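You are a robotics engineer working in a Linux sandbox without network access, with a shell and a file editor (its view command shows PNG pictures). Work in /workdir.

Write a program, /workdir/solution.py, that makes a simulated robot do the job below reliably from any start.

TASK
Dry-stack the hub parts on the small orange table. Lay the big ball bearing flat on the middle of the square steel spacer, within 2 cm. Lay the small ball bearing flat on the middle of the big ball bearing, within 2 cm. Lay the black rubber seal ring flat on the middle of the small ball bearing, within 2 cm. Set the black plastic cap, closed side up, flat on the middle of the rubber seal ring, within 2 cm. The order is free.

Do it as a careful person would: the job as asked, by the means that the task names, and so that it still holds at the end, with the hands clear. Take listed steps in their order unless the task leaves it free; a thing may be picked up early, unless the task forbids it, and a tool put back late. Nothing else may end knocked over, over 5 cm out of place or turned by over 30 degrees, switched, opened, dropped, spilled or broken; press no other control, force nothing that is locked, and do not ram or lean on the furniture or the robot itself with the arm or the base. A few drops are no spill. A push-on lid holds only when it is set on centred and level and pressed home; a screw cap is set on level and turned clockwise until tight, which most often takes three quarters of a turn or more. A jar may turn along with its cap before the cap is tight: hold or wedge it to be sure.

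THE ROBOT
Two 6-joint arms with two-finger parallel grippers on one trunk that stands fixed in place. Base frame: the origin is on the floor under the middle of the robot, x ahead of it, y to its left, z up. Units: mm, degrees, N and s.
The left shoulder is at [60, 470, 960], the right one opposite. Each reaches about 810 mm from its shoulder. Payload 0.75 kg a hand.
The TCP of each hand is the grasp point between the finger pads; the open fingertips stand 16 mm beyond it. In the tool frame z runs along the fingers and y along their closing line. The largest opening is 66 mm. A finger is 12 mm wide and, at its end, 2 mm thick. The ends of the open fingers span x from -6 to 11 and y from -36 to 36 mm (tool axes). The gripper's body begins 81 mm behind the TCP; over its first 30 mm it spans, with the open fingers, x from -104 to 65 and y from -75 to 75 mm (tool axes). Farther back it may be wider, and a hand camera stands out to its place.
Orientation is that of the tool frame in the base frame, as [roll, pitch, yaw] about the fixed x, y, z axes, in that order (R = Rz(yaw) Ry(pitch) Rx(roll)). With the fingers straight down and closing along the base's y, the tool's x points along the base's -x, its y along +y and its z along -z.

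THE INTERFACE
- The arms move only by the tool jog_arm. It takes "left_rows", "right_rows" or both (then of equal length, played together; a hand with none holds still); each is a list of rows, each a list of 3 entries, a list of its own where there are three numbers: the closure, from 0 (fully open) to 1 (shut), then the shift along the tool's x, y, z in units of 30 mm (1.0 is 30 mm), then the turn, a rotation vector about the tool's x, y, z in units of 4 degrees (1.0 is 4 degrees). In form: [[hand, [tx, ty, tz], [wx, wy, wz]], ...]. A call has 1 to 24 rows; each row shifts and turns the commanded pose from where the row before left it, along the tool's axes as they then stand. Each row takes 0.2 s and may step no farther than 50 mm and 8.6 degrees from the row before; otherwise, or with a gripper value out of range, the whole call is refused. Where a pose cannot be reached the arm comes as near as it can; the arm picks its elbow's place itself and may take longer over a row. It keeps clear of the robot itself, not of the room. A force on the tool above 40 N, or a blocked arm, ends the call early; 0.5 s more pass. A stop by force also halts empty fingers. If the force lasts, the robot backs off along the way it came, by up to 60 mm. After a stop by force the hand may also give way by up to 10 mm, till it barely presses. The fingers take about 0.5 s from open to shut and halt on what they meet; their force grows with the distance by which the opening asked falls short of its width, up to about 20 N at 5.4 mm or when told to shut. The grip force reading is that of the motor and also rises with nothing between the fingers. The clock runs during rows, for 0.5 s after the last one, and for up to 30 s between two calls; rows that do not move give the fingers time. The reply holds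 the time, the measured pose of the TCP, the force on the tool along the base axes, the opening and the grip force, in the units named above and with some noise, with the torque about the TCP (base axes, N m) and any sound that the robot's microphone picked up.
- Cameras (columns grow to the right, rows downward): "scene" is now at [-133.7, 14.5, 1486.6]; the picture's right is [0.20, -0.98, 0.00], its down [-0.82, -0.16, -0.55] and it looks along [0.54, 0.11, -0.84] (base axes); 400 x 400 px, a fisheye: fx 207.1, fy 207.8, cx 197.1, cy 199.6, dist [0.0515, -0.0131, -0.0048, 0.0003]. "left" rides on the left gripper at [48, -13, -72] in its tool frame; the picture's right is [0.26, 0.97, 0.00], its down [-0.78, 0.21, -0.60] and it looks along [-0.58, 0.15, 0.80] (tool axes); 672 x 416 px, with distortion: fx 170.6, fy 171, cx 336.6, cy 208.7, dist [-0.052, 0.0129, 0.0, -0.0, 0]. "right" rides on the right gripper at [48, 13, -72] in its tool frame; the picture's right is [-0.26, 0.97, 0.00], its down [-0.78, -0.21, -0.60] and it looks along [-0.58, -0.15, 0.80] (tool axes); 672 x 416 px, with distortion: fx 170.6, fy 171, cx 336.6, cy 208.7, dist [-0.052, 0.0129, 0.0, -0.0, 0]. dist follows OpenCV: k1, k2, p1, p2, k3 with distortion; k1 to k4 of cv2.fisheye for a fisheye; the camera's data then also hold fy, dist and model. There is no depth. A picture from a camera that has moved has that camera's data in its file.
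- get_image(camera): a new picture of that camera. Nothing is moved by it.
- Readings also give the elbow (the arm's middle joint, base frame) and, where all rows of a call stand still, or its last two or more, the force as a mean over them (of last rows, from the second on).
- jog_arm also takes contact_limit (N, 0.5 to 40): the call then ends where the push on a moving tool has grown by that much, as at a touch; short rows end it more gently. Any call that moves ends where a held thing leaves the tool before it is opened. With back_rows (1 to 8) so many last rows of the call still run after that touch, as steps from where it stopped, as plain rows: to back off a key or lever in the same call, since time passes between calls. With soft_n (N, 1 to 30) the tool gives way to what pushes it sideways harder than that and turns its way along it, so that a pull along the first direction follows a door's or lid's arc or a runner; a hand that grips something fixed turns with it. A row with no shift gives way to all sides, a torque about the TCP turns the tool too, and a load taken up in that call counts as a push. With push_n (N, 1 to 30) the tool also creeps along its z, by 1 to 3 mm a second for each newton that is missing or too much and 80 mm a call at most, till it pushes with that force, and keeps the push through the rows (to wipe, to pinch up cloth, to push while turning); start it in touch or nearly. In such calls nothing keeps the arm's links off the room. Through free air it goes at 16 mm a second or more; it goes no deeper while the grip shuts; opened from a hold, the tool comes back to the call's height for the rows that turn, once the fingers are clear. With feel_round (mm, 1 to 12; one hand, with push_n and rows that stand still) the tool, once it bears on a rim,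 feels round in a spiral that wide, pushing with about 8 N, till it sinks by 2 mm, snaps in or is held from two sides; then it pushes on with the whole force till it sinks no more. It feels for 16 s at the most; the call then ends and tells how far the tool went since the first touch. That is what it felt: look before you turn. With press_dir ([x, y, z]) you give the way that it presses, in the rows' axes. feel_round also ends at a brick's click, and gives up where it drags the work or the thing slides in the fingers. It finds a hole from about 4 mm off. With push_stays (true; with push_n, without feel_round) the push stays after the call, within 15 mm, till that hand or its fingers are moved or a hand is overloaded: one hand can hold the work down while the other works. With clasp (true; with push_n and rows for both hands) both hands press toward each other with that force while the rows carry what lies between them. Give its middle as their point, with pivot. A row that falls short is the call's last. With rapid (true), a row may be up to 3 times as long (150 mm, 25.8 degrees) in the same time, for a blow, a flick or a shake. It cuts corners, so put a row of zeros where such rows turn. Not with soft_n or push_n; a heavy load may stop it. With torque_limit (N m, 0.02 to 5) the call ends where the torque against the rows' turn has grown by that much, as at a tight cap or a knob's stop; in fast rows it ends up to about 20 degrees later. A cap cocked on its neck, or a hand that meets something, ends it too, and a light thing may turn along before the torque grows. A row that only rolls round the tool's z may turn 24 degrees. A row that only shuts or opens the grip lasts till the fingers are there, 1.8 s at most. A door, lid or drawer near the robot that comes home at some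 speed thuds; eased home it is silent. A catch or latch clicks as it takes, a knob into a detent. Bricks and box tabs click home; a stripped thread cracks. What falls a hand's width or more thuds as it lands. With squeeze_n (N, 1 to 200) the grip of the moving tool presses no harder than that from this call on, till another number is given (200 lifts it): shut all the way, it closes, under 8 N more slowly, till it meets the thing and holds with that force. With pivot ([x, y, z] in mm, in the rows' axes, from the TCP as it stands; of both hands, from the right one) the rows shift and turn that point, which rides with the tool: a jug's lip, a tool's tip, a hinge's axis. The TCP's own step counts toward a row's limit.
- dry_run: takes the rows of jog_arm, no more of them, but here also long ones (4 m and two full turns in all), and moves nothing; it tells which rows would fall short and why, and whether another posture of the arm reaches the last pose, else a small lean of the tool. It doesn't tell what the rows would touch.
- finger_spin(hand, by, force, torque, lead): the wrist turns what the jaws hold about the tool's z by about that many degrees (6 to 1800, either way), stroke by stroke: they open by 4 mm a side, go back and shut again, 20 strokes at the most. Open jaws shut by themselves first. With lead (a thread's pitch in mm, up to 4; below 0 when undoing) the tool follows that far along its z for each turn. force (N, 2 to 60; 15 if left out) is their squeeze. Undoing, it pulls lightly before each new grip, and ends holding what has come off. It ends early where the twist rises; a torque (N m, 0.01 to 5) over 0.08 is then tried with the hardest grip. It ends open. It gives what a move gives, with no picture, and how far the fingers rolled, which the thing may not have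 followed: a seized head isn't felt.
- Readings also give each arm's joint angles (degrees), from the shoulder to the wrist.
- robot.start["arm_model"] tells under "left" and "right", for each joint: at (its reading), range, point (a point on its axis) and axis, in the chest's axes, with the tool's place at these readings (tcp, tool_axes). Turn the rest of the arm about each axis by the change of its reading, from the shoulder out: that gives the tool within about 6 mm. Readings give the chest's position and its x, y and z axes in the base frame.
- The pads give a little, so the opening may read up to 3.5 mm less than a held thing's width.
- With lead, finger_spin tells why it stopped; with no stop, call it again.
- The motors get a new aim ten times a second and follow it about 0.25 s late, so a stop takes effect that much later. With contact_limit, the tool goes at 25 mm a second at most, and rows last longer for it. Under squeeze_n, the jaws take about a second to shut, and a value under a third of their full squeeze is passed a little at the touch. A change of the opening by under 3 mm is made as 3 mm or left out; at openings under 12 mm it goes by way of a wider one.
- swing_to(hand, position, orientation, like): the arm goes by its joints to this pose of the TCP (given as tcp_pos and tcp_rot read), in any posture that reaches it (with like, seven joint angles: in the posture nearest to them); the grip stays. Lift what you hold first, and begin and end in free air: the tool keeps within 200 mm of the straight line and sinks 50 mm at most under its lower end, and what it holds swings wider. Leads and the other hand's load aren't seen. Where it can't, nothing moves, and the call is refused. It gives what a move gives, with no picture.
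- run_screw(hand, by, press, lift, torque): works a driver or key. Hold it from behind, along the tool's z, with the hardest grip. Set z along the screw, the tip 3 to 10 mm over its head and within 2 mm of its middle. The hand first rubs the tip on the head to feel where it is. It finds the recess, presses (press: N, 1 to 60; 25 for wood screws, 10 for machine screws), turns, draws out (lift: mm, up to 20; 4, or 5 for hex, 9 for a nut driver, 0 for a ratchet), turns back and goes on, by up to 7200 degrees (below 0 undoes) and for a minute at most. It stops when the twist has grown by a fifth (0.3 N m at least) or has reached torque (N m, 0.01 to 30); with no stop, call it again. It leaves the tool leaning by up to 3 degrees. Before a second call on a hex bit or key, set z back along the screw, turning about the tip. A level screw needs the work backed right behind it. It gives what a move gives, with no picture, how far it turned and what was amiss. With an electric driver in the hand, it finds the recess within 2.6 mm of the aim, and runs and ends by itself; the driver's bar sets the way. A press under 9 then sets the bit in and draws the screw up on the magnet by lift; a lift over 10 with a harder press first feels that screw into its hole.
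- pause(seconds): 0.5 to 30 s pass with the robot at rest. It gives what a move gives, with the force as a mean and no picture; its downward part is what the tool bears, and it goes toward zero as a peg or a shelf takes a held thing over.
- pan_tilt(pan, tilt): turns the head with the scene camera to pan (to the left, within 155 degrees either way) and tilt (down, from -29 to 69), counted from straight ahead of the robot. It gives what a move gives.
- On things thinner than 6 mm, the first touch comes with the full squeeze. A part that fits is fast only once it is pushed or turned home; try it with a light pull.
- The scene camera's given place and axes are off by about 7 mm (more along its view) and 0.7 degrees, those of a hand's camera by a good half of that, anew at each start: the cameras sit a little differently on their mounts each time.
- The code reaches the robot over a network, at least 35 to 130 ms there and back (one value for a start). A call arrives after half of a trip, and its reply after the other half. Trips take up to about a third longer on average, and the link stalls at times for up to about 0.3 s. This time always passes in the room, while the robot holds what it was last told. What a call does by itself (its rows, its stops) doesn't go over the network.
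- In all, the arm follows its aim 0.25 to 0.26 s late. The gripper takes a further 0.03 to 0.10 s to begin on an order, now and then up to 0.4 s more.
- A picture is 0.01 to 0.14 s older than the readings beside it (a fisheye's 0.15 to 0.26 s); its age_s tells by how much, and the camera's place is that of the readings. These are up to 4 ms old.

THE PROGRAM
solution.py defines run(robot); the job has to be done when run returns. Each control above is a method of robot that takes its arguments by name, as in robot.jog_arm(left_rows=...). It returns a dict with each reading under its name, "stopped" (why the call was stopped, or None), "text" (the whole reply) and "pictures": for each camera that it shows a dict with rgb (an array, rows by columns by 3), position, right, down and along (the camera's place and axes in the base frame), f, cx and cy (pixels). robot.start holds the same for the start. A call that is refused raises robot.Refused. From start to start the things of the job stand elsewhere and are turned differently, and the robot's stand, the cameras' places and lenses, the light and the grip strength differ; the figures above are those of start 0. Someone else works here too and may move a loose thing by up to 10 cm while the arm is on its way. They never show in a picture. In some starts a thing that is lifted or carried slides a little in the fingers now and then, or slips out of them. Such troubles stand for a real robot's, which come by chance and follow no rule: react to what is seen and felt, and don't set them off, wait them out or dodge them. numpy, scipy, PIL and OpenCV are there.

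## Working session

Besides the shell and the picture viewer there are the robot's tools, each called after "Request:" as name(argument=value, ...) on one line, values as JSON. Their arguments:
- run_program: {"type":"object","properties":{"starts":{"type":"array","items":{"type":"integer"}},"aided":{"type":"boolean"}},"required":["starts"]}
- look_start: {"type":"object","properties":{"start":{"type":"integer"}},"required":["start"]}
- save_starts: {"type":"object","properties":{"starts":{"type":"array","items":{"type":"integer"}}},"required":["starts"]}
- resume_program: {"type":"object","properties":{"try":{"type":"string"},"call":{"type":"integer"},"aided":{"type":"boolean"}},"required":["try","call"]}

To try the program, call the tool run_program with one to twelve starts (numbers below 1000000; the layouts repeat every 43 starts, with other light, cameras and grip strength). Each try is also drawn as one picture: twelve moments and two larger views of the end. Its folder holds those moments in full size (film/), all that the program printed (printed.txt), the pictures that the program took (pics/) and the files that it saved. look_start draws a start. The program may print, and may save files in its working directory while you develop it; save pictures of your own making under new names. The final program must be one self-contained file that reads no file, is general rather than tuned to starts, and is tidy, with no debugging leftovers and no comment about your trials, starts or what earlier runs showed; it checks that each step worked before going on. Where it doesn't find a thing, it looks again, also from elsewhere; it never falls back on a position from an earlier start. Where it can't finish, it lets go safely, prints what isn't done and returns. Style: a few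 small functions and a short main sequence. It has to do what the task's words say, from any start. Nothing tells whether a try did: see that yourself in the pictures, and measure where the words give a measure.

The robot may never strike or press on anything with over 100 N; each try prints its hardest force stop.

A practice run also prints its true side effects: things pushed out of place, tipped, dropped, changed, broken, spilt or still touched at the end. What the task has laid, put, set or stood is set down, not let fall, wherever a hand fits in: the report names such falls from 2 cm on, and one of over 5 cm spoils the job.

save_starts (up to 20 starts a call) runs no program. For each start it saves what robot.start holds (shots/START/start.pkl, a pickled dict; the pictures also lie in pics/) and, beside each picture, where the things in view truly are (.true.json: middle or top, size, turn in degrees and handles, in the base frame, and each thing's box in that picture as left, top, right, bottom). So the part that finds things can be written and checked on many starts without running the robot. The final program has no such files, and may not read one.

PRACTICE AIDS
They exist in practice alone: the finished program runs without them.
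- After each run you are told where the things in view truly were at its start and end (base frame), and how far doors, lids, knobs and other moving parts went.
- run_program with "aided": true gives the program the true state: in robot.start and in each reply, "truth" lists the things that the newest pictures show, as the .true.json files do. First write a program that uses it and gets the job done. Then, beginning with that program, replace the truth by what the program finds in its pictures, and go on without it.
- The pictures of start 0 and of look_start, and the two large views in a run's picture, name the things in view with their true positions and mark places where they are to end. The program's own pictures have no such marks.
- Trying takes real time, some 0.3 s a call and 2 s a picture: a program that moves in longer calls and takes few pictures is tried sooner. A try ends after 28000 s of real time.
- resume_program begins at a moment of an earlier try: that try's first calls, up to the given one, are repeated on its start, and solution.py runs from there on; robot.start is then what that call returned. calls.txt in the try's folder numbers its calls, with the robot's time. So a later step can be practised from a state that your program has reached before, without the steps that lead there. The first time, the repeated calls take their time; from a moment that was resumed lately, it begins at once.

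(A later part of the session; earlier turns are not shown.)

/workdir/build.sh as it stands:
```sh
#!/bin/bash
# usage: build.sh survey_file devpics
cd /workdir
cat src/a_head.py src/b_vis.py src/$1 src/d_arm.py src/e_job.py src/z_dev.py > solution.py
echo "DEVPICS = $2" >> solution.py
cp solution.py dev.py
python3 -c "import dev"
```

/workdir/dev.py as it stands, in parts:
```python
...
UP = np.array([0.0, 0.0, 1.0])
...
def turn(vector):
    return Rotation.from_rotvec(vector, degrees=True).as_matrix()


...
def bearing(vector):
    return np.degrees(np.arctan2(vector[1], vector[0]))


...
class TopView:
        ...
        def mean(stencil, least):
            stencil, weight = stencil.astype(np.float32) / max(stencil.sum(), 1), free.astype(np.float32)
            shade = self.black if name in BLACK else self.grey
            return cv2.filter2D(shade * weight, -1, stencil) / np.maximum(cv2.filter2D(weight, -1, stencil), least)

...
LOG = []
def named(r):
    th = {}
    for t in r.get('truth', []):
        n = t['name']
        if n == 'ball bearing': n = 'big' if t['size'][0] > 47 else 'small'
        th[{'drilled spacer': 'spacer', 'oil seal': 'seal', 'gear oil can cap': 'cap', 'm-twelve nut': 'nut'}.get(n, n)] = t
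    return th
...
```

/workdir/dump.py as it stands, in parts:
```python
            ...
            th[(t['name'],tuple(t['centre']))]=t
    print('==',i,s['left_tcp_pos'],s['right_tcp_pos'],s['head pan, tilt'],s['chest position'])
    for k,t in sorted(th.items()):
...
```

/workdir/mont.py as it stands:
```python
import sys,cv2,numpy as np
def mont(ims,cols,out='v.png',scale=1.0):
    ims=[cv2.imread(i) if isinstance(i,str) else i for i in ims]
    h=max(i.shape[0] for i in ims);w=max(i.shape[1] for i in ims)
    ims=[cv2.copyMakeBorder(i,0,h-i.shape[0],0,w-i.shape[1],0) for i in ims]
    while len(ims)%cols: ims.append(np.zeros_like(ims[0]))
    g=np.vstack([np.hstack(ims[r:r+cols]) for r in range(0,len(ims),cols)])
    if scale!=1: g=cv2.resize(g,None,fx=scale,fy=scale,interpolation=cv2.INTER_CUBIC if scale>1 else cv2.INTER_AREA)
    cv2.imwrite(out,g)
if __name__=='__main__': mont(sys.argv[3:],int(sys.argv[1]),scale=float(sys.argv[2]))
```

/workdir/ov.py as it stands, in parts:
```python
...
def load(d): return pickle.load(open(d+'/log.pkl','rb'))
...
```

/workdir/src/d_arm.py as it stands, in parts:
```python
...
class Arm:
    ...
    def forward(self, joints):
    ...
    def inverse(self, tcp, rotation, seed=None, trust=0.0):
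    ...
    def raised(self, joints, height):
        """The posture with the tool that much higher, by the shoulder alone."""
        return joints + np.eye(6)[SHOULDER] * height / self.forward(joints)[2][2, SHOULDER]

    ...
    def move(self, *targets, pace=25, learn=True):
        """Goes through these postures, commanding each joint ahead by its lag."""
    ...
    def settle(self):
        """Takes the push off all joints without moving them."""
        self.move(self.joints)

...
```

Request:
run_program(starts=[56,85,69,79,71,76,68,81], aided=true)

```text
start 56: the program ran to its end; ended at 173 s after 131 calls; force stops 0; side effects: none; picture: runs/010_start56/film.png
truly, at the start (base frame, mm): ball bearing middle [583.0, -24.0, 993.0], turned -9.0 degrees; drilled spacer middle [457.0, 83.0, 993.0], turned 55.0 degrees; ball bearing middle [630.0, 72.0, 993.0], turned -27.0 degrees; oil seal middle [445.0, -92.0, 988.0], turned -60.0 degrees; gear oil can cap middle [416.0, 176.0, 993.0], turned -46.0 degrees; m-twelve nut middle [363.0, 140.0, 990.0], turned 90.0 degrees; gearbox table middle [450.0, 50.0, 848.0], slid to -0.0 (shut 0.0, open 90.0)
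truly, at the end (base frame, mm): ball bearing middle [458.0, 85.0, 1009.0], turned 10.0 degrees; drilled spacer middle [457.0, 83.0, 993.0], turned 55.0 degrees; ball bearing middle [462.0, 83.0, 1025.0], turned -32.0 degrees; oil seal middle [460.0, 84.0, 1036.0], turned -48.0 degrees; gear oil can cap middle [460.0, 83.0, 1048.0], turned -72.0 degrees
truly, parts that move: gearbox table slides from 0 (shut) to 90 (open) mm: -0 at the start, -0 to -0 on the way, -0 at the end; gearbox jack lever turns from 0 (shut) to 34 (open) degrees: -0 at the start, -0 to -0 on the way, -0 at the end
the cap is not where it was
All parts are stacked.

start 85: the program ran to its end; ended at 173 s after 127 calls; force stops 0; side effects: none; picture: runs/010_start85/film.png
truly, at the start (base frame, mm): ball bearing middle [447.0, 58.0, 993.0], turned 14.0 degrees; drilled spacer middle [617.0, -8.0, 993.0], turned 91.0 degrees; ball bearing middle [436.0, -88.0, 993.0], turned 84.0 degrees; oil seal middle [521.0, 9.0, 988.0], turned 77.0 degrees; gear oil can cap middle [505.0, -59.0, 993.0], turned -30.0 degrees; gearbox jack lever middle [294.0, 88.0, 855.0], turned to -0.0 degrees (shut 0.0, open 34.0); gearbox table middle [550.0, -50.0, 848.0], slid to -0.0 (shut 0.0, open 90.0)
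truly, at the end (base frame, mm): ball bearing middle [617.0, -7.0, 1009.0], turned 21.0 degrees; drilled spacer middle [617.0, -8.0, 993.0], turned 91.0 degrees; ball bearing middle [617.0, -7.0, 1025.0], turned 81.0 degrees; oil seal middle [613.0, -5.0, 1036.0], turned 82.0 degrees; gear oil can cap middle [614.0, -6.0, 1048.0], turned -33.0 degrees
truly, parts that move: gearbox jack lever turns from 0 (shut) to 34 (open) degrees: -0 at the start, -0 to -0 on the way, -0 at the end; gearbox table slides from 0 (shut) to 90 (open) mm: -0 at the start, -0 to -0 on the way, -0 at the end
All parts are stacked.

start 69: the program ran to its end; ended at 436 s after 263 calls; force stops 0; side effects: stock bearing on the floor; picture: runs/010_start69/film.png
truly, at the start (base frame, mm): ball bearing middle [444.0, 108.0, 993.0], turned 18.0 degrees; drilled spacer middle [612.0, -67.0, 993.0], turned -145.0 degrees; ball bearing middle [390.0, -50.0, 993.0], turned -16.0 degrees; oil seal middle [615.0, 46.0, 988.0], turned 50.0 degrees; gear oil can cap middle [490.0, -27.0, 993.0], turned 4.0 degrees; gearbox jack lever middle [294.0, 188.0, 855.0], turned to -0.0 degrees (shut 0.0, open 34.0); gearbox table middle [550.0, 50.0, 848.0], slid to -0.0 (shut 0.0, open 90.0)
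truly, at the end (base frame, mm): drilled spacer middle [612.0, -67.0, 993.0], turned -145.0 degrees; ball bearing middle [622.0, -59.0, 1009.0], turned -35.0 degrees; oil seal middle [615.0, 46.0, 989.0], turned 50.0 degrees; gear oil can cap middle [490.0, -27.0, 993.0], turned 4.0 degrees; gearbox jack lever middle [294.0, 188.0, 855.0], turned to -0.0 degrees (shut 0.0, open 34.0)
truly, parts that move: gearbox jack lever turns from 0 (shut) to 34 (open) degrees: -0 at the start, -0 to -0 on the way, -0 at the end; gearbox table slides from 0 (shut) to 90 (open) mm: -0 at the start, -0 to -0 on the way, -0 at the end; gearbox jack release valve turns from 0 (shut) to 90 (open) degrees: 0 at the start, 0 to 0 on the way, 0 at the end
the small bearing is not where it was
the small bearing is not where it was
the small bearing is not where it was
the small bearing is not where it was
the small bearing is not where it was
the small bearing is not where it was
the small bearing is not where it was
the small bearing is not where it was
the small bearing is not where it was
the small bearing is not where it was
the small bearing is not where it was
the small bearing is not where it was
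the small bearing is not where it was
the small bearing is not where it was
the small bearing is not where it was
Not stacked: small bearing, seal ring, cap

start 79: the program ran to its end; ended at 156 s after 120 calls; force stops 0; side effects: none; picture: runs/010_start79/film.png
truly, at the start (base frame, mm): ball bearing middle [431.0, 49.0, 993.0], turned -131.0 degrees; drilled spacer middle [556.0, 48.0, 993.0], turned 79.0 degrees; ball bearing middle [479.0, -120.0, 993.0], turned -109.0 degrees; oil seal middle [632.0, 89.0, 988.0], turned -82.0 degrees; gear oil can cap middle [645.0, -74.0, 993.0], turned -36.0 degrees; gearbox jack lever middle [294.0, 88.0, 855.0], turned to -0.0 degrees (shut 0.0, open 34.0); gearbox table middle [550.0, -50.0, 848.0], slid to -0.0 (shut 0.0, open 90.0)
truly, at the end (base frame, mm): ball bearing middle [557.0, 47.0, 1009.0], turned -122.0 degrees; drilled spacer middle [556.0, 48.0, 993.0], turned 79.0 degrees; ball bearing middle [560.0, 44.0, 1025.0], turned -83.0 degrees; oil seal middle [557.0, 45.0, 1036.0], turned -59.0 degrees; gear oil can cap middle [557.0, 44.0, 1048.0], turned -25.0 degrees
truly, parts that move: gearbox jack lever turns from 0 (shut) to 34 (open) degrees: -0 at the start, -0 to -0 on the way, -0 at the end; gearbox table slides from 0 (shut) to 90 (open) mm: -0 at the start, -0 to -0 on the way, -0 at the end; gearbox jack release valve turns from 0 (shut) to 90 (open) degrees: 0 at the start, 0 to 0 on the way, 0 at the end
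All parts are stacked.

start 71: the program ran to its end; ended at 153 s after 121 calls; force stops 0; side effects: none; picture: runs/010_start71/film.png
truly, at the start (base frame, mm): ball bearing middle [347.0, 52.0, 993.0], turned -89.0 degrees; drilled spacer middle [561.0, 57.0, 993.0], turned 127.0 degrees; ball bearing middle [444.0, -140.0, 993.0], turned -55.0 degrees; oil seal middle [644.0, 144.0, 988.0], turned 172.0 degrees; gear oil can cap middle [550.0, -48.0, 993.0], turned -114.0 degrees; gearbox jack lever middle [244.0, 138.0, 855.0], turned to -0.0 degrees (shut 0.0, open 34.0); gearbox table middle [500.0, 0.0, 848.0], slid to -0.0 (shut 0.0, open 90.0); m-twelve nut middle [653.0, -90.0, 990.0], turned -90.0 degrees
truly, at the end (base frame, mm): ball bearing middle [563.0, 56.0, 1009.0], turned -76.0 degrees; drilled spacer middle [561.0, 57.0, 993.0], turned 127.0 degrees; ball bearing middle [567.0, 54.0, 1025.0], turned -24.0 degrees; oil seal middle [566.0, 54.0, 1036.0], turned 162.0 degrees; gear oil can cap middle [568.0, 53.0, 1048.0], turned -119.0 degrees
truly, parts that move: gearbox jack lever turns from 0 (shut) to 34 (open) degrees: -0 at the start, -0 to -0 on the way, -0 at the end; gearbox table slides from 0 (shut) to 90 (open) mm: -0 at the start, -0 to -0 on the way, -0 at the end; gearbox jack release valve turns from 0 (shut) to 90 (open) degrees: 0 at the start, 0 to 0 on the way, 0 at the end
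All parts are stacked.

start 76: the program ran to its end; ended at 191 s after 158 calls; force stops 0; side effects: none; picture: runs/010_start76/film.png
truly, at the start (base frame, mm): ball bearing middle [347.0, 8.0, 993.0], turned -113.0 degrees; drilled spacer middle [461.0, 27.0, 993.0], turned -102.0 degrees; ball bearing middle [455.0, -97.0, 993.0], turned -165.0 degrees; oil seal middle [462.0, 202.0, 988.0], turned 139.0 degrees; gear oil can cap middle [627.0, -2.0, 993.0], turned -104.0 degrees; gearbox jack lever middle [217.0, -13.0, 855.0], turned to -0.0 degrees (shut 0.0, open 34.0); m-twelve nut middle [606.0, 55.0, 990.0], turned -45.0 degrees; gearbox table middle [495.0, 71.0, 848.0], slid to -0.0 (shut 0.0, open 90.0)
truly, at the end (base frame, mm): ball bearing middle [461.0, 27.0, 1009.0], turned -101.0 degrees; drilled spacer middle [461.0, 27.0, 993.0], turned -102.0 degrees; ball bearing middle [462.0, 29.0, 1025.0], turned -155.0 degrees; oil seal middle [460.0, 30.0, 1036.0], turned 126.0 degrees; gear oil can cap middle [455.0, 24.0, 1048.0], turned -92.0 degrees
truly, parts that move: gearbox jack lever turns from 0 (shut) to 34 (open) degrees: -0 at the start, -0 to -0 on the way, -0 at the end; gearbox table slides from 0 (shut) to 90 (open) mm: -0 at the start, -0 to -0 on the way, -0 at the end; gearbox jack release valve turns from 0 (shut) to 90 (open) degrees: 0 at the start, 0 to 0 on the way, 0 at the end
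the cap is not where it was
the cap is not where it was
All parts are stacked.

start 68: the program ran to its end; ended at 174 s after 136 calls; force stops 0; side effects: none; picture: runs/010_start68/film.png
truly, at the start (base frame, mm): ball bearing middle [595.0, 110.0, 993.0], turned 177.0 degrees; drilled spacer middle [521.0, -62.0, 993.0], turned -157.0 degrees; ball bearing middle [409.0, -47.0, 993.0], turned 47.0 degrees; oil seal middle [630.0, 4.0, 988.0], turned 114.0 degrees; gear oil can cap middle [549.0, -168.0, 993.0], turned -13.0 degrees; m-twelve nut middle [619.0, -180.0, 990.0], turned -135.0 degrees
truly, at the end (base frame, mm): ball bearing middle [522.0, -63.0, 1009.0], turned 162.0 degrees; drilled spacer middle [521.0, -62.0, 993.0], turned -157.0 degrees; ball bearing middle [524.0, -63.0, 1025.0], turned 37.0 degrees; oil seal middle [522.0, -62.0, 1036.0], turned 104.0 degrees; gear oil can cap middle [522.0, -62.0, 1048.0], turned -25.0 degrees
truly, parts that move: gearbox jack lever turns from 0 (shut) to 34 (open) degrees: -0 at the start, -0 to -0 on the way, -0 at the end; gearbox table slides from 0 (shut) to 90 (open) mm: -0 at the start, -0 to -0 on the way, -0 at the end
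the cap is not where it was
All parts are stacked.

start 81: the program ran to its end; ended at 148 s after 122 calls; force stops 0; side effects: none; picture: runs/010_start81/film.png
truly, at the start (base frame, mm): ball bearing middle [356.0, 132.0, 993.0], turned -176.0 degrees; drilled spacer middle [332.0, -36.0, 993.0], turned -72.0 degrees; ball bearing middle [337.0, -129.0, 993.0], turned 16.0 degrees; oil seal middle [632.0, 40.0, 988.0], turned -27.0 degrees; gear oil can cap middle [545.0, -6.0, 993.0], turned -103.0 degrees; gearbox jack lever middle [244.0, 138.0, 855.0], turned to -0.0 degrees (shut 0.0, open 34.0); gearbox table middle [500.0, 0.0, 848.0], slid to -0.0 (shut 0.0, open 90.0); m-twelve nut middle [668.0, -90.0, 990.0], turned -90.0 degrees
truly, at the end (base frame, mm): ball bearing middle [332.0, -37.0, 1009.0], turned 174.0 degrees; drilled spacer middle [332.0, -36.0, 993.0], turned -72.0 degrees; ball bearing middle [333.0, -34.0, 1025.0], turned 15.0 degrees; oil seal middle [333.0, -33.0, 1036.0], turned -51.0 degrees; gear oil can cap middle [333.0, -35.0, 1048.0], turned -87.0 degrees
truly, parts that move: gearbox jack lever turns from 0 (shut) to 34 (open) degrees: -0 at the start, -0 to -0 on the way, -0 at the end; gearbox table slides from 0 (shut) to 90 (open) mm: -0 at the start, -0 to -0 on the way, -0 at the end; gearbox jack release valve turns from 0 (shut) to 90 (open) degrees: 0 at the start, 0 to 0 on the way, 0 at the end
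All parts are stacked.
```

```bash
cd /workdir && python3 rep.py 010_start69 0 75 -a -t | cut -c1-190 | grep -v lower | head -60; cat runs/010_start69/printed.txt | head -3; ls runs/010_start69
```

```text
===== runs/010_start69
6 map h1000 b1 spa[ 608  -60 1000] cap[ 484  -18 1000] big[ 436  114 1000] sma[ 382  -44 1000] sea[ 606   54 1000] cl []
6 6s choose r name=big cost=4.98 goal=[ 608.  -60. 1016.]
9 12s measure r name=big guess=[ 436.  114. 1000.] foot=[441.2 108.2 986. ] tilt=[0.2 0.7 0. ] match=0.98
9 12s plan r cost=4.80 heading=57.21 tilt=48 offset=[  6.9  -6.4 -13.7] skew=[-0.7 -0.2  0. ]
13 17s measure r name=big guess=[442.9 107.6 986.4] foot=[443.7 106.7 985.5] tilt=[0.2 0.  0. ] match=0.91
13 17s aim r miss=1.32
16 21s down r err=[-0.6  0.9 -0.4]
17 22s grip r width=50.50
      truth big [442.0, 107.0, 1021.0] tilt 2
18 24s lifted r width=50.50
      truth big [611.0, -71.0, 1055.0] tilt 4
20 28s slide r match=0.63 slide=[0.2 0.  0.4]
20 28s measure r name=spacer guess=[615.7 -67.5 985.5] foot=[611.8 -67.5 986.8] tilt=[ 0.2 -0.2  0. ] match=0.87
      truth big [608.0, -71.0, 1060.0] tilt 4
22 30s slide r match=0.62 slide=[0.3 0.1 0.1]
22 30s measure r name=spacer guess=[611.8 -67.5 986.8] foot=[611.9 -67.6 986.7] tilt=[ 0.2 -0.3  0. ] match=0.91
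22 30s aim r miss=0.93
      truth big [613.0, -67.0, 1010.0] tilt 1
27 37s set r err=[1.4 0.2 0. ] width=50.50 tilt=48
30 40s measure r name=big guess=[ 611.9  -67.6 1002.7] foot=[ 612.4  -66.4 1003.4] tilt=[ 0.  -0.1  0. ] match=0.84
30 40s placed r name=big off=[1.  0.6 0.6]
34 map h1000 b2 spa[ 608  -60 1000] cap[ 478  -18 1000] sma[ 378  -42 1000] sea[ 602   56 1000] big[ 608  -59 1016] cl []
34 45s choose r name=small cost=4.81 goal=[ 608.5  -58.9 1032. ]
37 51s measure r name=small guess=[381.9 -49.6 986.7] foot=[388.8 -51.5 986.5] tilt=[ 0.1 -0.1  0. ] match=0.91
37 51s plan r cost=5.00 heading=53.37 tilt=50 offset=[ 10.7  -9.6 -13.7] skew=[-0.8  0.1  0. ]
41 56s measure r name=small guess=[388.7 -51.6 986.4] foot=[389.5 -52.6 985.7] tilt=[ 0.1 -0.3  0. ] match=0.92
41 56s aim r miss=0.14
44 60s down r err=[ 1.6 -1.2  0.8]
45 62s grip r width=40.20
      truth small [387.0, -52.0, 1023.0] tilt 3
46 64s lifted r width=40.20
      truth small [617.0, -72.0, 1061.0] tilt 3
48 68s slide r match=0.47 slide=[-0.4  0.1  1.6]
48 68s measure r name=big guess=[ 619.8  -69.6 1001.6] foot=[ 612.   -66.5 1003.1] tilt=[-0.1  0.2  0. ] match=0.82
      truth small [609.0, -68.0, 1064.0] tilt 3
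50 69s slide r match=0.46 slide=[-0.9  0.2  2.2]
50 69s measure r name=big guess=[ 612.2  -66.4 1003.1] foot=[ 612.3  -66.2 1003.3] tilt=[ 0.1 -0.   0. ] match=0.82
50 69s aim r miss=0.20
      truth small [613.0, -66.0, 1026.0] tilt 0
      truth big [97.0, -1086.0, 80.0] tilt 92
      truth small [619.0, -59.0, 1033.0] tilt 3
54 75s set r err=[ 0.7  0.8 -0.4] width=40.00 tilt=50
      truth big [-1168.0, -1004.0, 51.0] tilt 70
      truth small [622.0, -59.0, 1009.0] tilt 0
      truth big [-1621.0, -637.0, 8.0] tilt 0
57 78s measure r name=small guess=[ 612.3  -66.3 1019.3] foot=[ 597.9  -72.9 1019. ] tilt=[-0.2  0.4  0. ] match=0.22
57 78s setback r why=the small bearing is not where it was width=66.00
60 map h1000 b2 spa[ 608  -60 1000] cap[ 482  -22 1000] sea[ 606   52 1000] big[ 608  -59 1016] cl []
62 map h1000 b2 spa[ 608  -60 1000] cap[ 484  -20 1000] sea[ 606   54 1000] big[ 608  -59 1016] cl []
68 map h1000 b2 spa[ 608  -60 1000] cap[ 488  -18 1000] sea[ 606   54 1000] big[ 608  -59 1016] sma[ 606   54 1000] cl []
68 97s choose l name=small cost=15.91 goal=[ 388.   68. 1000.]
71 102s measure l name=small guess=[ 606.   54. 1000.] foot=[ 565.9   76.7 1024.1] tilt=[ 1.  -1.8  0. ] match=0.32
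71 102s setback l why=the small bearing is not where it was width=66.00
74 map h1000 b2 spa[ 608  -60 1000] cap[ 478  -18 1000] sea[ 602   56 1000] big[ 608  -59 1016] cl []
the small bearing is not where it was
the small bearing is not where it was
the small bearing is not where it was
calls.txt
film
film.png
log.pkl
pics
printed.txt
solution.py
```

```bash
cd /workdir && python3 - <<'E'
from ov import *
for kind,tag,kw,r,k in load('runs/010_start69'):
    if kind=='call' and 50<=k<=56:
        t=named(r)
        print(k,tag,r.get('clock'),r.get('right_tcp_pos'),r.get('right_wrist_force'),r.get('right_width'),r.get('right_joint angles'),{a:(t[a]['centre'],t[a].get('tilt')) for a in('big','small','spacer') if a in t})
        if k in(52,53,54): print('    ',r['text'][:400].replace('\n',' | '))
    elif kind=='note' and tag=='lower': print('  ',kw)
E
```

```text
   {'depth': 0, 'dz': np.float64(1.6007727683545454)}
   {'depth': 4, 'dz': np.float64(0.0007727683546363551)}
   {'depth': 8, 'dz': np.float64(-0.09922723164550007)}
50 get_image None None None None None {'big': ([614.0, -65.0, 1009.0], 0), 'small': ([609.0, -68.0, 1064.0], 3), 'spacer': ([612.0, -67.0, 993.0], 0)}
51 jog_arm 71.0 [609.0, -70.2, 1042.4] [5.8, 3.9, 7.7] 40.2 [35.9, 36.2, 0.0, 53.3, 0.7, 40.2, -0.2] {'big': ([614.0, -65.0, 1009.0], 0), 'small': ([613.0, -66.0, 1026.0], 0), 'spacer': ([612.0, -67.0, 993.0], 0)}
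52 jog_arm 72.2 [609.6, -70.0, 1041.2] [-25.4, -18.8, -7.6] 40.2 [35.9, 36.7, 0.0, 52.3, 0.6, 41.2, -0.1] {'big': ([614.0, -65.0, 1009.0], 0), 'small': ([613.0, -66.0, 1025.0], 0), 'spacer': ([612.0, -67.0, 993.0], 0)}
     clock: 72.2 | left_tcp_pos: [299.2, 423.3, 1202.4] | left_tcp_rot: [180.0, 0.4, -179.8] | left_wrist_force: [0.7, -1.0, -10.3] | left_wrist_torque: [-0.02, -0.38, 0.02] | left_width: 66.0 | left_grip_force: 0.1 | left_joint angles: [11.2, -15.8, 0.0, 78.6, -0.1, 116.9, 11.2] | left_elbow: [36.1, 475.0, 1265.1] | right_tcp_pos: [609.6, -70.0, 1041.2] | right_tcp_rot: [179.1, 49.9, -144.7] | right_wrist_force: [-25.4, -1
   {'depth': 0, 'dz': np.float64(-0.6084412180584877)}
53 jog_arm 73.5 [611.0, -69.1, 1041.0] [10.1, 7.2, 12.0] 40.2 [35.9, 36.8, 0.0, 52.6, 0.6, 40.2, -0.1] {'big': ([614.0, -65.0, 1009.0], 0), 'small': ([614.0, -65.0, 1025.0], 0), 'spacer': ([612.0, -67.0, 993.0], 0)}
     clock: 73.5 | left_tcp_pos: [299.2, 423.3, 1202.4] | left_tcp_rot: [180.0, 0.4, -179.8] | left_wrist_force: [0.4, -1.0, -10.4] | left_wrist_torque: [-0.03, -0.37, 0.05] | left_width: 66.0 | left_grip_force: 0.0 | left_joint angles: [11.2, -15.8, 0.0, 78.6, -0.1, 116.9, 11.2] | left_elbow: [36.1, 475.0, 1265.1] | right_tcp_pos: [611.0, -69.1, 1041.0] | right_tcp_rot: [179.0, 50.5, -144.8] | right_wrist_force: [10.1, 7.2
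   {'depth': 4, 'dz': np.float64(-0.8084412180585332)}
54 jog_arm 74.7 [609.4, -67.5, 1041.4] [9.8, 7.7, 2.9] 40.0 [36.1, 36.7, 0.0, 52.6, 0.7, 40.2, -0.1] {'big': ([97.0, -1086.0, 80.0], 92), 'small': ([619.0, -59.0, 1033.0], 3), 'spacer': ([612.0, -67.0, 993.0], 0)}
     clock: 74.7 | left_tcp_pos: [299.1, 423.3, 1202.4] | left_tcp_rot: [180.0, 0.4, -179.8] | left_wrist_force: [-0.4, -0.9, -10.8] | left_mean force: [0.2, -0.65, -10.04] | left_wrist_torque: [0.0, -0.36, 0.02] | left_width: 66.0 | left_grip_force: 0.1 | left_joint angles: [11.2, -15.8, 0.0, 78.6, -0.1, 116.9, 11.2] | left_elbow: [36.1, 475.0, 1265.1] | right_tcp_pos: [609.4, -67.5, 1041.4] | right_tcp_rot: [179.0, 50.5, 
55 jog_arm 76.0 [609.9, -68.1, 1041.4] [12.6, 10.3, 5.3] 66.0 [36.0, 36.7, 0.0, 52.6, 0.8, 40.2, -0.3] {'big': ([-1168.0, -1004.0, 51.0], 70), 'small': ([622.0, -59.0, 1009.0], 0), 'spacer': ([612.0, -67.0, 993.0], 0)}
56 jog_arm 77.9 [603.5, -71.6, 1089.6] [3.9, 2.9, -6.4] 66.0 [36.0, 32.7, 0.0, 52.6, 1.3, 40.2, -0.5] {'big': ([-1621.0, -637.0, 8.0], 0), 'small': ([622.0, -59.0, 1009.0], 0), 'spacer': ([612.0, -67.0, 993.0], 0)}
```

View /workdir/runs/010_start69/film.png

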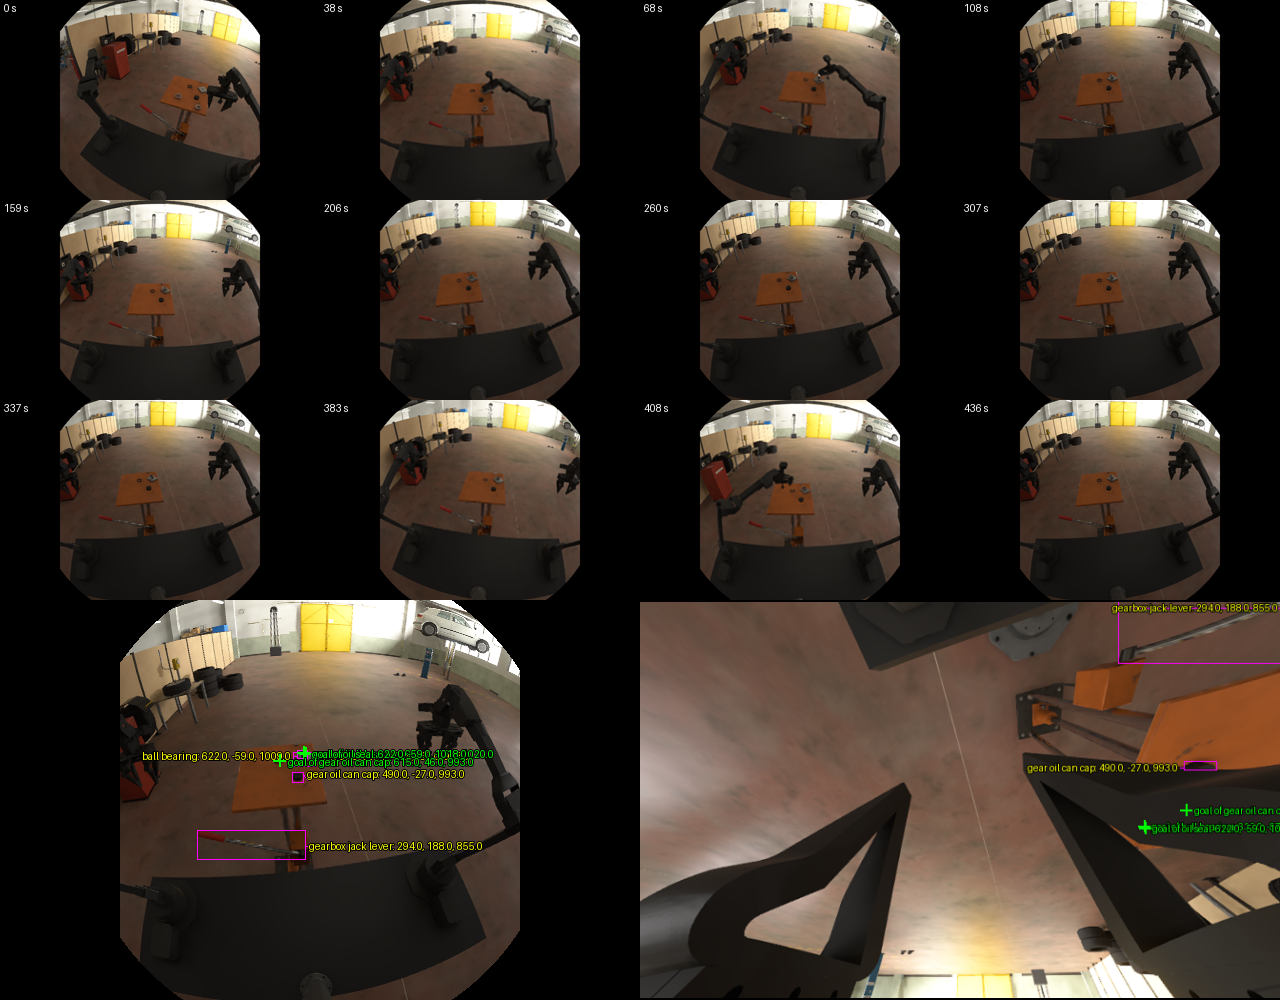

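```bash
cd /workdir && python3 - <<'E'
import pickle,glob,numpy as np
from dev import *
Z=[];D=[]
for d in sorted(glob.glob('runs/0*')):
    if d<'runs/007': continue
    nm=None
    for kind,tag,kw,r,k in pickle.load(open(d+'/log.pkl','rb')):
        if tag=='set': Z.append((round(float(kw['err'][2]),1),d[5:],r['held'][0]))
        if tag=='choose': nm=kw['name']
        if tag=='down' and nm=='seal': D.append(round(float(kw['err'][2]),1))
Z.sort();print(len(Z),Z[:6],Z[-8:],np.percentile([z[0] for z in Z],[5,25,50,75,95]));print(sorted(D))
E
cat > src/y_stress.py <<'E'

_ltt = lower_to_touch
def lower_to_touch(arm, goal, above=4):
    _ltt(arm, goal, above)
    if not (arm.held and arm.held[0] == 'small'): return
    rng = np.random.default_rng(1); base = arm.joints.copy(); offs = []
    for i in range(120):
        t = named([x for x in LOG if x[0] == 'call'][-1][3])
        if 'big' not in t or 'small' not in t or abs(t['big']['centre'][2] - 1009) > 5 or np.hypot(*(np.array(t['big']['centre'][:2]) - t['small']['centre'][:2])) > 20:
            print('GLITCH at', i, offs[-3:]); raise SystemError
        off = np.array(t['small']['centre']) - t['big']['centre']; offs.append(off[:2].tolist())
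        tcp, rot, _ = arm.forward(base)
        base = arm.inverse(tcp + 0.5 * np.array([OFFSET - off[0], -off[1], 0]), rot, base)
        arm.move(arm.raised(base, 6), arm.raised(base, -5), learn=False)
        arm.settle()
    print('no glitch', np.mean(offs, 0), np.std(offs, 0)); raise SystemError
OFFSET = 0
E
cat src/a_head.py src/b_vis.py src/c_scene.py src/d_arm.py src/e_job.py src/z_dev.py src/y_stress.py > solution.py; echo "DEVPICS=False" >> solution.py
```

```text
104 [(-4.4, '010_start76', 'seal'), (-4.0, '008_start5', 'seal'), (-2.6, '010_start76', 'cap'), (-2.2, '010_start81', 'cap'), (-2.0, '007_start2', 'seal'), (-2.0, '008_start11', 'seal')] [(4.3, '008_start33', 'small'), (4.3, '008_start36', 'big'), (4.5, '008_start7', 'big'), (4.9, '008_start42', 'big'), (4.9, '008_start5', 'big'), (5.2, '009_start64', 'cap'), (5.7, '010_start56', 'big'), (6.4, '010_start68', 'cap')] [-2.  -0.5  0.2  1.   4.5]
[-1.2, -1.2, -1.1, -1.0, -0.8, -0.8, -0.8, -0.7, -0.7, -0.7, -0.5, -0.5, -0.4, -0.3, -0.0, 0.0, 0.0, 0.0, 0.2, 0.2, 0.2, 0.3, 0.3, 0.4, 0.5, 0.7, 3.4, 4.2, 15.7]
```

Request:
run_program(starts=[69,81,71], aided=true)

```text
start 69: the program ran to its end; ended at 468 s after 294 calls; force stops 0; side effects: spare bearing is still touched; picture: runs/011_start69/film.png
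truly, at the start (base frame, mm): ball bearing middle [444.0, 108.0, 993.0], turned 18.0 degrees; drilled spacer middle [612.0, -67.0, 993.0], turned -145.0 degrees; ball bearing middle [390.0, -50.0, 993.0], turned -16.0 degrees; oil seal middle [615.0, 46.0, 988.0], turned 50.0 degrees; gear oil can cap middle [490.0, -27.0, 993.0], turned 4.0 degrees; gearbox jack lever middle [294.0, 188.0, 855.0], turned to -0.0 degrees (shut 0.0, open 34.0); gearbox table middle [550.0, 50.0, 848.0], slid to -0.0 (shut 0.0, open 90.0)
truly, at the end (base frame, mm): ball bearing middle [613.0, -66.0, 1009.0], turned -4.0 degrees; drilled spacer middle [612.0, -67.0, 993.0], turned -145.0 degrees; ball bearing middle [613.0, -68.0, 1037.0], turned -37.0 degrees; oil seal middle [615.0, 46.0, 989.0], turned 50.0 degrees; gear oil can cap middle [490.0, -27.0, 993.0], turned 4.0 degrees; gearbox table middle [550.0, 50.0, 848.0], slid to -0.0 (shut 0.0, open 90.0); gearbox jack lever middle [294.0, 188.0, 855.0], turned to -0.0 degrees (shut 0.0, open 34.0)
truly, parts that move: gearbox jack lever turns from 0 (shut) to 34 (open) degrees: -0 at the start, -0 to -0 on the way, -0 at the end; gearbox table slides from 0 (shut) to 90 (open) mm: -0 at the start, -0 to -0 on the way, -0 at the end; gearbox jack release valve turns from 0 (shut) to 90 (open) degrees: 0 at the start, 0 to 0 on the way, 0 at the end
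no glitch [-0.   0.1] [0.8 1. ]
CRASH SystemError()

start 81: the program ran to its end; ended at 395 s after 298 calls; force stops 0; side effects: spare bearing is still touched; picture: runs/011_start81/film.png
truly, at the start (base frame, mm): ball bearing middle [356.0, 132.0, 993.0], turned -176.0 degrees; drilled spacer middle [332.0, -36.0, 993.0], turned -72.0 degrees; ball bearing middle [337.0, -129.0, 993.0], turned 16.0 degrees; oil seal middle [632.0, 40.0, 988.0], turned -27.0 degrees; gear oil can cap middle [545.0, -6.0, 993.0], turned -103.0 degrees; gearbox jack lever middle [244.0, 138.0, 855.0], turned to -0.0 degrees (shut 0.0, open 34.0); gearbox table middle [500.0, 0.0, 848.0], slid to -0.0 (shut 0.0, open 90.0); m-twelve nut middle [668.0, -90.0, 990.0], turned -90.0 degrees
truly, at the end (base frame, mm): ball bearing middle [334.0, -36.0, 1009.0], turned 170.0 degrees; drilled spacer middle [332.0, -35.0, 993.0], turned -72.0 degrees; ball bearing middle [333.0, -37.0, 1025.0], turned 15.0 degrees; oil seal middle [632.0, 40.0, 989.0], turned -27.0 degrees; gear oil can cap middle [545.0, -6.0, 993.0], turned -103.0 degrees; gearbox table middle [500.0, 0.0, 848.0], slid to -0.0 (shut 0.0, open 90.0); gearbox jack lever middle [244.0, 138.0, 855.0], turned to -0.0 degrees (shut 0.0, open 34.0); m-twelve nut middle [668.0, -90.0, 990.0], turned -90.0 degrees; gearbox jack release valve middle [310.0, 10.0, 620.0], turned to 0.0 degrees (shut 0.0, open 90.0)
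truly, parts that move: gearbox jack lever turns from 0 (shut) to 34 (open) degrees: -0 at the start, -0 to -0 on the way, -0 at the end; gearbox table slides from 0 (shut) to 90 (open) mm: -0 at the start, -0 to -0 on the way, -0 at the end; gearbox jack release valve turns from 0 (shut) to 90 (open) degrees: 0 at the start, 0 to 0 on the way, 0 at the end
no glitch [-0.1 -0. ] [0.7 0.8]
CRASH SystemError()

start 71: the program ran to its end; ended at 405 s after 297 calls; force stops 0; side effects: spare bearing is still touched; picture: runs/011_start71/film.png
truly, at the start (base frame, mm): ball bearing middle [347.0, 52.0, 993.0], turned -89.0 degrees; drilled spacer middle [561.0, 57.0, 993.0], turned 127.0 degrees; ball bearing middle [444.0, -140.0, 993.0], turned -55.0 degrees; oil seal middle [644.0, 144.0, 988.0], turned 172.0 degrees; gear oil can cap middle [550.0, -48.0, 993.0], turned -114.0 degrees; gearbox jack lever middle [244.0, 138.0, 855.0], turned to -0.0 degrees (shut 0.0, open 34.0); gearbox table middle [500.0, 0.0, 848.0], slid to -0.0 (shut 0.0, open 90.0); m-twelve nut middle [653.0, -90.0, 990.0], turned -90.0 degrees
truly, at the end (base frame, mm): ball bearing middle [562.0, 55.0, 1009.0], turned -74.0 degrees; drilled spacer middle [561.0, 57.0, 993.0], turned 127.0 degrees; ball bearing middle [562.0, 56.0, 1025.0], turned -24.0 degrees; oil seal middle [644.0, 144.0, 989.0], turned 172.0 degrees; gear oil can cap middle [550.0, -48.0, 993.0], turned -114.0 degrees; m-twelve nut middle [653.0, -90.0, 990.0], turned -90.0 degrees; gearbox table middle [500.0, 0.0, 848.0], slid to -0.0 (shut 0.0, open 90.0); gearbox jack lever middle [244.0, 138.0, 855.0], turned to -0.0 degrees (shut 0.0, open 34.0)
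truly, parts that move: gearbox jack lever turns from 0 (shut) to 34 (open) degrees: -0 at the start, -0 to -0 on the way, -0 at the end; gearbox table slides from 0 (shut) to 90 (open) mm: -0 at the start, -0 to -0 on the way, -0 at the end; gearbox jack release valve turns from 0 (shut) to 90 (open) degrees: 0 at the start, 0 to 0 on the way, 0 at the end
no glitch [0.1 0.1] [1.  0.9]
CRASH SystemError()
```

```bash
cd /workdir && ./build.sh c_scene.py False && python3 - <<'E'
from ov import *
o=[]
for kind,tag,kw,r,k in load('runs/011_start69'):
    if kind=='call' and k>54 and k%12==0 and 'right_tcp_pos' in r: o.append((k,r['right_tcp_pos'][2],named(r).get('small',{}).get('centre',[0]*3)[2]))
print(o)
for d in ('009_start64','010_start56','010_start68','010_start76'):
    L=load('runs/'+d);low=[];th={}
    for kind,tag,kw,r,k in L:
        if kind=='call': th.update(named(r));n=k
        if tag=='choose': nm=kw['name'];low=[];sl=[]
        if tag=='lifted': low=[]
        if tag=='slide': sl.append((round(float(kw['match']),2),kw['slide'].round(0).tolist()))
        if tag=='lower': low.append((kw['depth'],round(float(kw['dz']),1),th[nm]['centre'][2],th[nm].get('tilt')))
        if tag=='set' and abs(kw['err'][2])>2.5: print(d,nm,n,'tilt',kw['tilt'],low,sl)
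E
for s in 56 76 68; do python3 rep.py 010_start$s -t | cut -c1-200 | grep -B4 -A3 setback | grep -v truth; done
```

```text
[(60, 1041.2, 1025.0), (72, 1041.4, 1025.0), (84, 1042.5, 1026.0), (96, 1042.1, 1026.0), (108, 1043.5, 1027.0), (120, 1042.6, 1027.0), (132, 1046.4, 1030.0), (144, 1045.1, 1029.0), (156, 1045.5, 1030.0), (168, 1046.1, 1030.0), (180, 1049.0, 1034.0), (192, 1047.8, 1032.0), (204, 1047.7, 1032.0), (216, 1045.9, 1030.0), (228, 1046.0, 1031.0), (240, 1048.1, 1033.0), (252, 1047.4, 1032.0), (264, 1053.1, 1038.0), (276, 1052.6, 1037.0), (288, 1056.6, 1041.0)]
009_start64 cap 145 tilt 46 [(0, 4.0, 1052.0, 2), (4, 0.3, 1048.0, 1), (8, -0.3, 1048.0, 0)] [(0.61, [3.0, -0.0, 4.0]), (0.61, [-0.0, -0.0, 0.0])]
010_start56 big 26 tilt 44 [(0, 6.6, 1010.0, 1), (4, 5.6, 1009.0, 0)] [(0.42, [7.0, -0.0, 2.0]), (0.42, [8.0, -1.0, 1.0])]
010_start68 cap 130 tilt 32 [(0, 2.0, 1049.0, 0), (4, 0.4, 1048.0, 0), (8, 0.4, 1048.0, 0)] [(0.63, [0.0, -0.0, 1.0]), (0.66, [0.0, 0.0, 1.0])]
010_start76 seal 86 tilt 30 [(0, 0.9, 1037.0, 0), (4, -1.1, 1036.0, 0), (8, -4.0, 1036.0, 0), (12, -4.2, 1036.0, 0)] [(0.86, [-0.0, -0.0, -1.0]), (0.86, [-0.0, -0.0, -0.0])]
010_start76 cap 121 tilt 54 [(0, 0.4, 1052.0, 1), (4, -3.8, 1048.0, 0), (8, -3.8, 1048.0, 1)] [(0.64, [-3.0, -0.0, 7.0]), (0.64, [1.0, 1.0, -2.0]), (0.63, [-2.0, -1.0, 4.0]), (0.63, [-0.0, 0.0, 1.0])]
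95 126s plan l cost=3.06 heading=-40.60 tilt=28 offset=[ 10.6   4.8 -15.9] skew=[ 0.5 -1.1  0. ]
99 130s measure l name=cap guess=[418.6 176.8 982.3] foot=[436.4 197.4 984.5] tilt=[-0. -0.  0.] match=0.07
99 130s setback l why=the cap is not where it was width=54.50
104 map h998 b4 spa[450  80 998] big[ 451   81 1014] sma[ 453   79 1030] sea[ 454   79 1046] cap[474 182 998] cl [[352, 137, 1009, 14]]
104 138s choose l name=cap cost=3.80 goal=[ 454.2   78.8 1053.2]
121 145s set r err=[ 1.9  0.2 -2.6] width=38.40 tilt=54
124 148s measure r name=cap guess=[ 449.7   39.5 1042. ] foot=[ 446.6   36.1 1045.7] tilt=[-0.1  0.1  0. ] match=0.42
124 148s setback r why=the cap is not where it was width=65.90
127 map h993 b4 spa[458  16 993] big[ 457   16 1009] sma[ 457   18 1025] sea[ 458   17 1041] cl [[595, 45, 1004, 16]]
129 map h993 b4 spa[458  16 993] big[ 457   16 1009] sma[ 457   18 1025] sea[ 458   17 1041] cl [[595, 43, 1004, 15]]
133 map h993 b4 spa[458  16 993] big[ 457   16 1009] sma[ 457   18 1025] sea[ 458   17 1041] cl [[595, 43, 1004, 15]]
137 map h993 b4 spa[458  16 993] big[ 457   16 1009] sma[ 457   18 1025] sea[ 458   17 1041] cl [[595, 43, 1004, 15]]
140 168s measure r name=cap guess=[ 449.7   39.5 1042. ] foot=[ 453.7   37.7 1043.3] tilt=[-0.1  0.1  0. ] match=0.44
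140 168s setback r why=the cap is not where it was width=65.90
143 map h993 b4 spa[458  16 993] big[ 457   16 1009] sma[ 457   18 1025] sea[ 458   17 1041] cl [[599, 43, 1004, 16]]
145 map h993 b4 spa[458  16 993] big[ 457   16 1009] sma[ 457   18 1025] sea[ 458   17 1041] cl [[597, 45, 1004, 15]]
149 map h993 b4 spa[458  16 993] big[ 457   16 1009] sma[ 457   18 1025] sea[ 458   17 1041] cl [[597, 45, 1004, 15]]
98 125s measure r name=cap guess=[ 550.5 -164.6  989. ] foot=[ 547.6 -166.1  986.9] tilt=[-0.1  0.1  0. ] match=0.98
98 125s plan r cost=3.20 heading=32.77 tilt=32 offset=[ 15.7  -0.  -14.2] skew=[0.9 0.6 0. ]
102 129s measure r name=cap guess=[ 547.7 -166.   987. ] foot=[ 548.1 -149.4  987.2] tilt=[-0.  0.  0.] match=0.05
102 129s setback r why=the cap is not where it was width=54.70
107 map h1001 b4 spa[ 500  -62 1001] big[ 501  -63 1017] sma[ 501  -63 1033] sea[ 500  -63 1049] cap[ 584 -214 1001] cl [[600, -178, 1012, 15]]
107 136s choose r name=cap cost=5.20 goal=[ 500.   -62.6 1056.1]
110 140s measure r name=cap guess=[ 599.7 -214.   987. ] foot=[ 600.1 -217.6  986.3] tilt=[0.  0.1 0. ] match=0.97
```

```bash
cd /workdir && cat > t12.py <<'E'
# held part's true displacement relative to the hand (radial, lateral, up; world-aligned) per call
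from ov import *
for d in sorted(glob.glob('runs/'+sys.argv[1])):
    L=load(d);last=None;held=None;out=''
    for kind,tag,kw,r,k in L:
        if kind=='call':
            if 'left_tcp_pos' in r: last=r
            if held and held[0] in named(r) and 'left_tcp_pos' in r:
                t=named(r)[held[0]];s=held[1];p=np.array(last[s+'_tcp_pos'])
                Rm=Rotation.from_euler('xyz',last[s+'_tcp_rot'],degrees=True).as_matrix();Z=turn(UP*bearing(Rm[:,2]))
                v=Z.T@(np.array(t['centre'])-p)
                step=v-v0 if v0 is not None else 0*v;v0=v;moved=np.linalg.norm(p-p0) if p0 is not None else 0;p0=p
                if np.linalg.norm(step)>(3 if moved<60 else 8) or abs(step[2])>4: out+=f" [{k}(+{k-k0}) {step.round().astype(int)} tilt{t.get('tilt')} w{last[s+'_width']:.1f} hand moved {moved:.0f}]";flag=1
            n=k
        else:
            if tag=='choose': name=kw['name']
            if tag=='plan': tilt=kw['tilt']
            if tag=='grip': held=(name,r['side']);v0=p0=None;k0=n;flag=0;out=f"{d[5:]} {name} t{tilt} w{kw['width']}"
            if tag=='slide' and held and np.linalg.norm(kw['slide'])>2 and kw['match']>.6 and abs(kw['slide'][1])<1.5: out+=f" seen@{n}{(r['tool']@kw['slide']).round().astype(int)}m{kw['match']:.2f}";flag=1
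            if tag in('set','setback','measure') and held and (tag!='measure' or not r['held']):
                if flag: print(out,tag,n)
                held=None
E
python3 t12.py '00[789]*'; python3 t12.py '010*'
```

```text
007_start2 big t28 w50.0 [25(+6) [-2 -1 -3] tilt2 w49.8 hand moved 40] set 29
008_start3 cap t28 w38.3 [171(+8) [-1  0  3] tilt0 w38.3 hand moved 3] set 174
008_start36 seal t48 w41.3 [103(+3) [ 5  6 -6] tilt5 w41.3 hand moved 118] set 114
009_start50 big t46 w49.7 seen@20[ 1 -2 -3]m0.74 set 27
009_start56 big t46 w49.8 seen@20[1 2 0]m0.86 set 26
009_start64 seal t36 w41.1 [31(+11) [  8   0 -53] tilt0 w66.0 hand moved 53] measure 32
009_start64 cap t46 w38.1 seen@138[ 1  1 -5]m0.61 set 145
009_start69 big t28 w51.0 [111(+7) [-1 -1 -4] tilt0 w66.0 hand moved 0] [112(+8) [  7   0 -52] tilt0 w66.0 hand moved 53] measure 113
009_start79 seal t52 w41.2 [78(+2) [ 4  5 -5] tilt5 w41.2 hand moved 109] set 85
009_start85 big t54 w49.7 [26(+2) [-1 -7  7] tilt14 w49.7 hand moved 186] set 34
009_start85 seal t54 w41.1 seen@85[ 2 -1  0]m0.81 set 91
010_start56 big t44 w50.2 [19(+2) [ 0 -1 -5] tilt5 w49.8 hand moved 173] set 26
010_start69 small t50 w40.2 [54(+9) [8 0 8] tilt3 w40.0 hand moved 2] set 54
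010_start76 seal t30 w41.4 [81(+6) [ 0  0 -3] tilt0 w41.4 hand moved 42] [84(+9) [ 0 -1  3] tilt0 w41.4 hand moved 3] set 86
010_start76 cap t54 w38.4 seen@110[ 5  6 -1]m0.64 seen@112[-2 -1  0]m0.64 seen@114[ 4  3 -1]m0.63 set 121
010_start79 seal t52 w41.2 [78(+2) [ 4  4 -9] tilt2 w41.2 hand moved 110] seen@79[ 2 -1 -5]m0.75 set 85
010_start81 seal t54 w41.4 seen@79[ 1 -1 -3]m0.65 set 85
010_start81 cap t40 w38.5 seen@108[-1 -1 -2]m0.69 set 117
010_start85 seal t54 w40.9 seen@84[ 2 -1  1]m0.77 set 90
```

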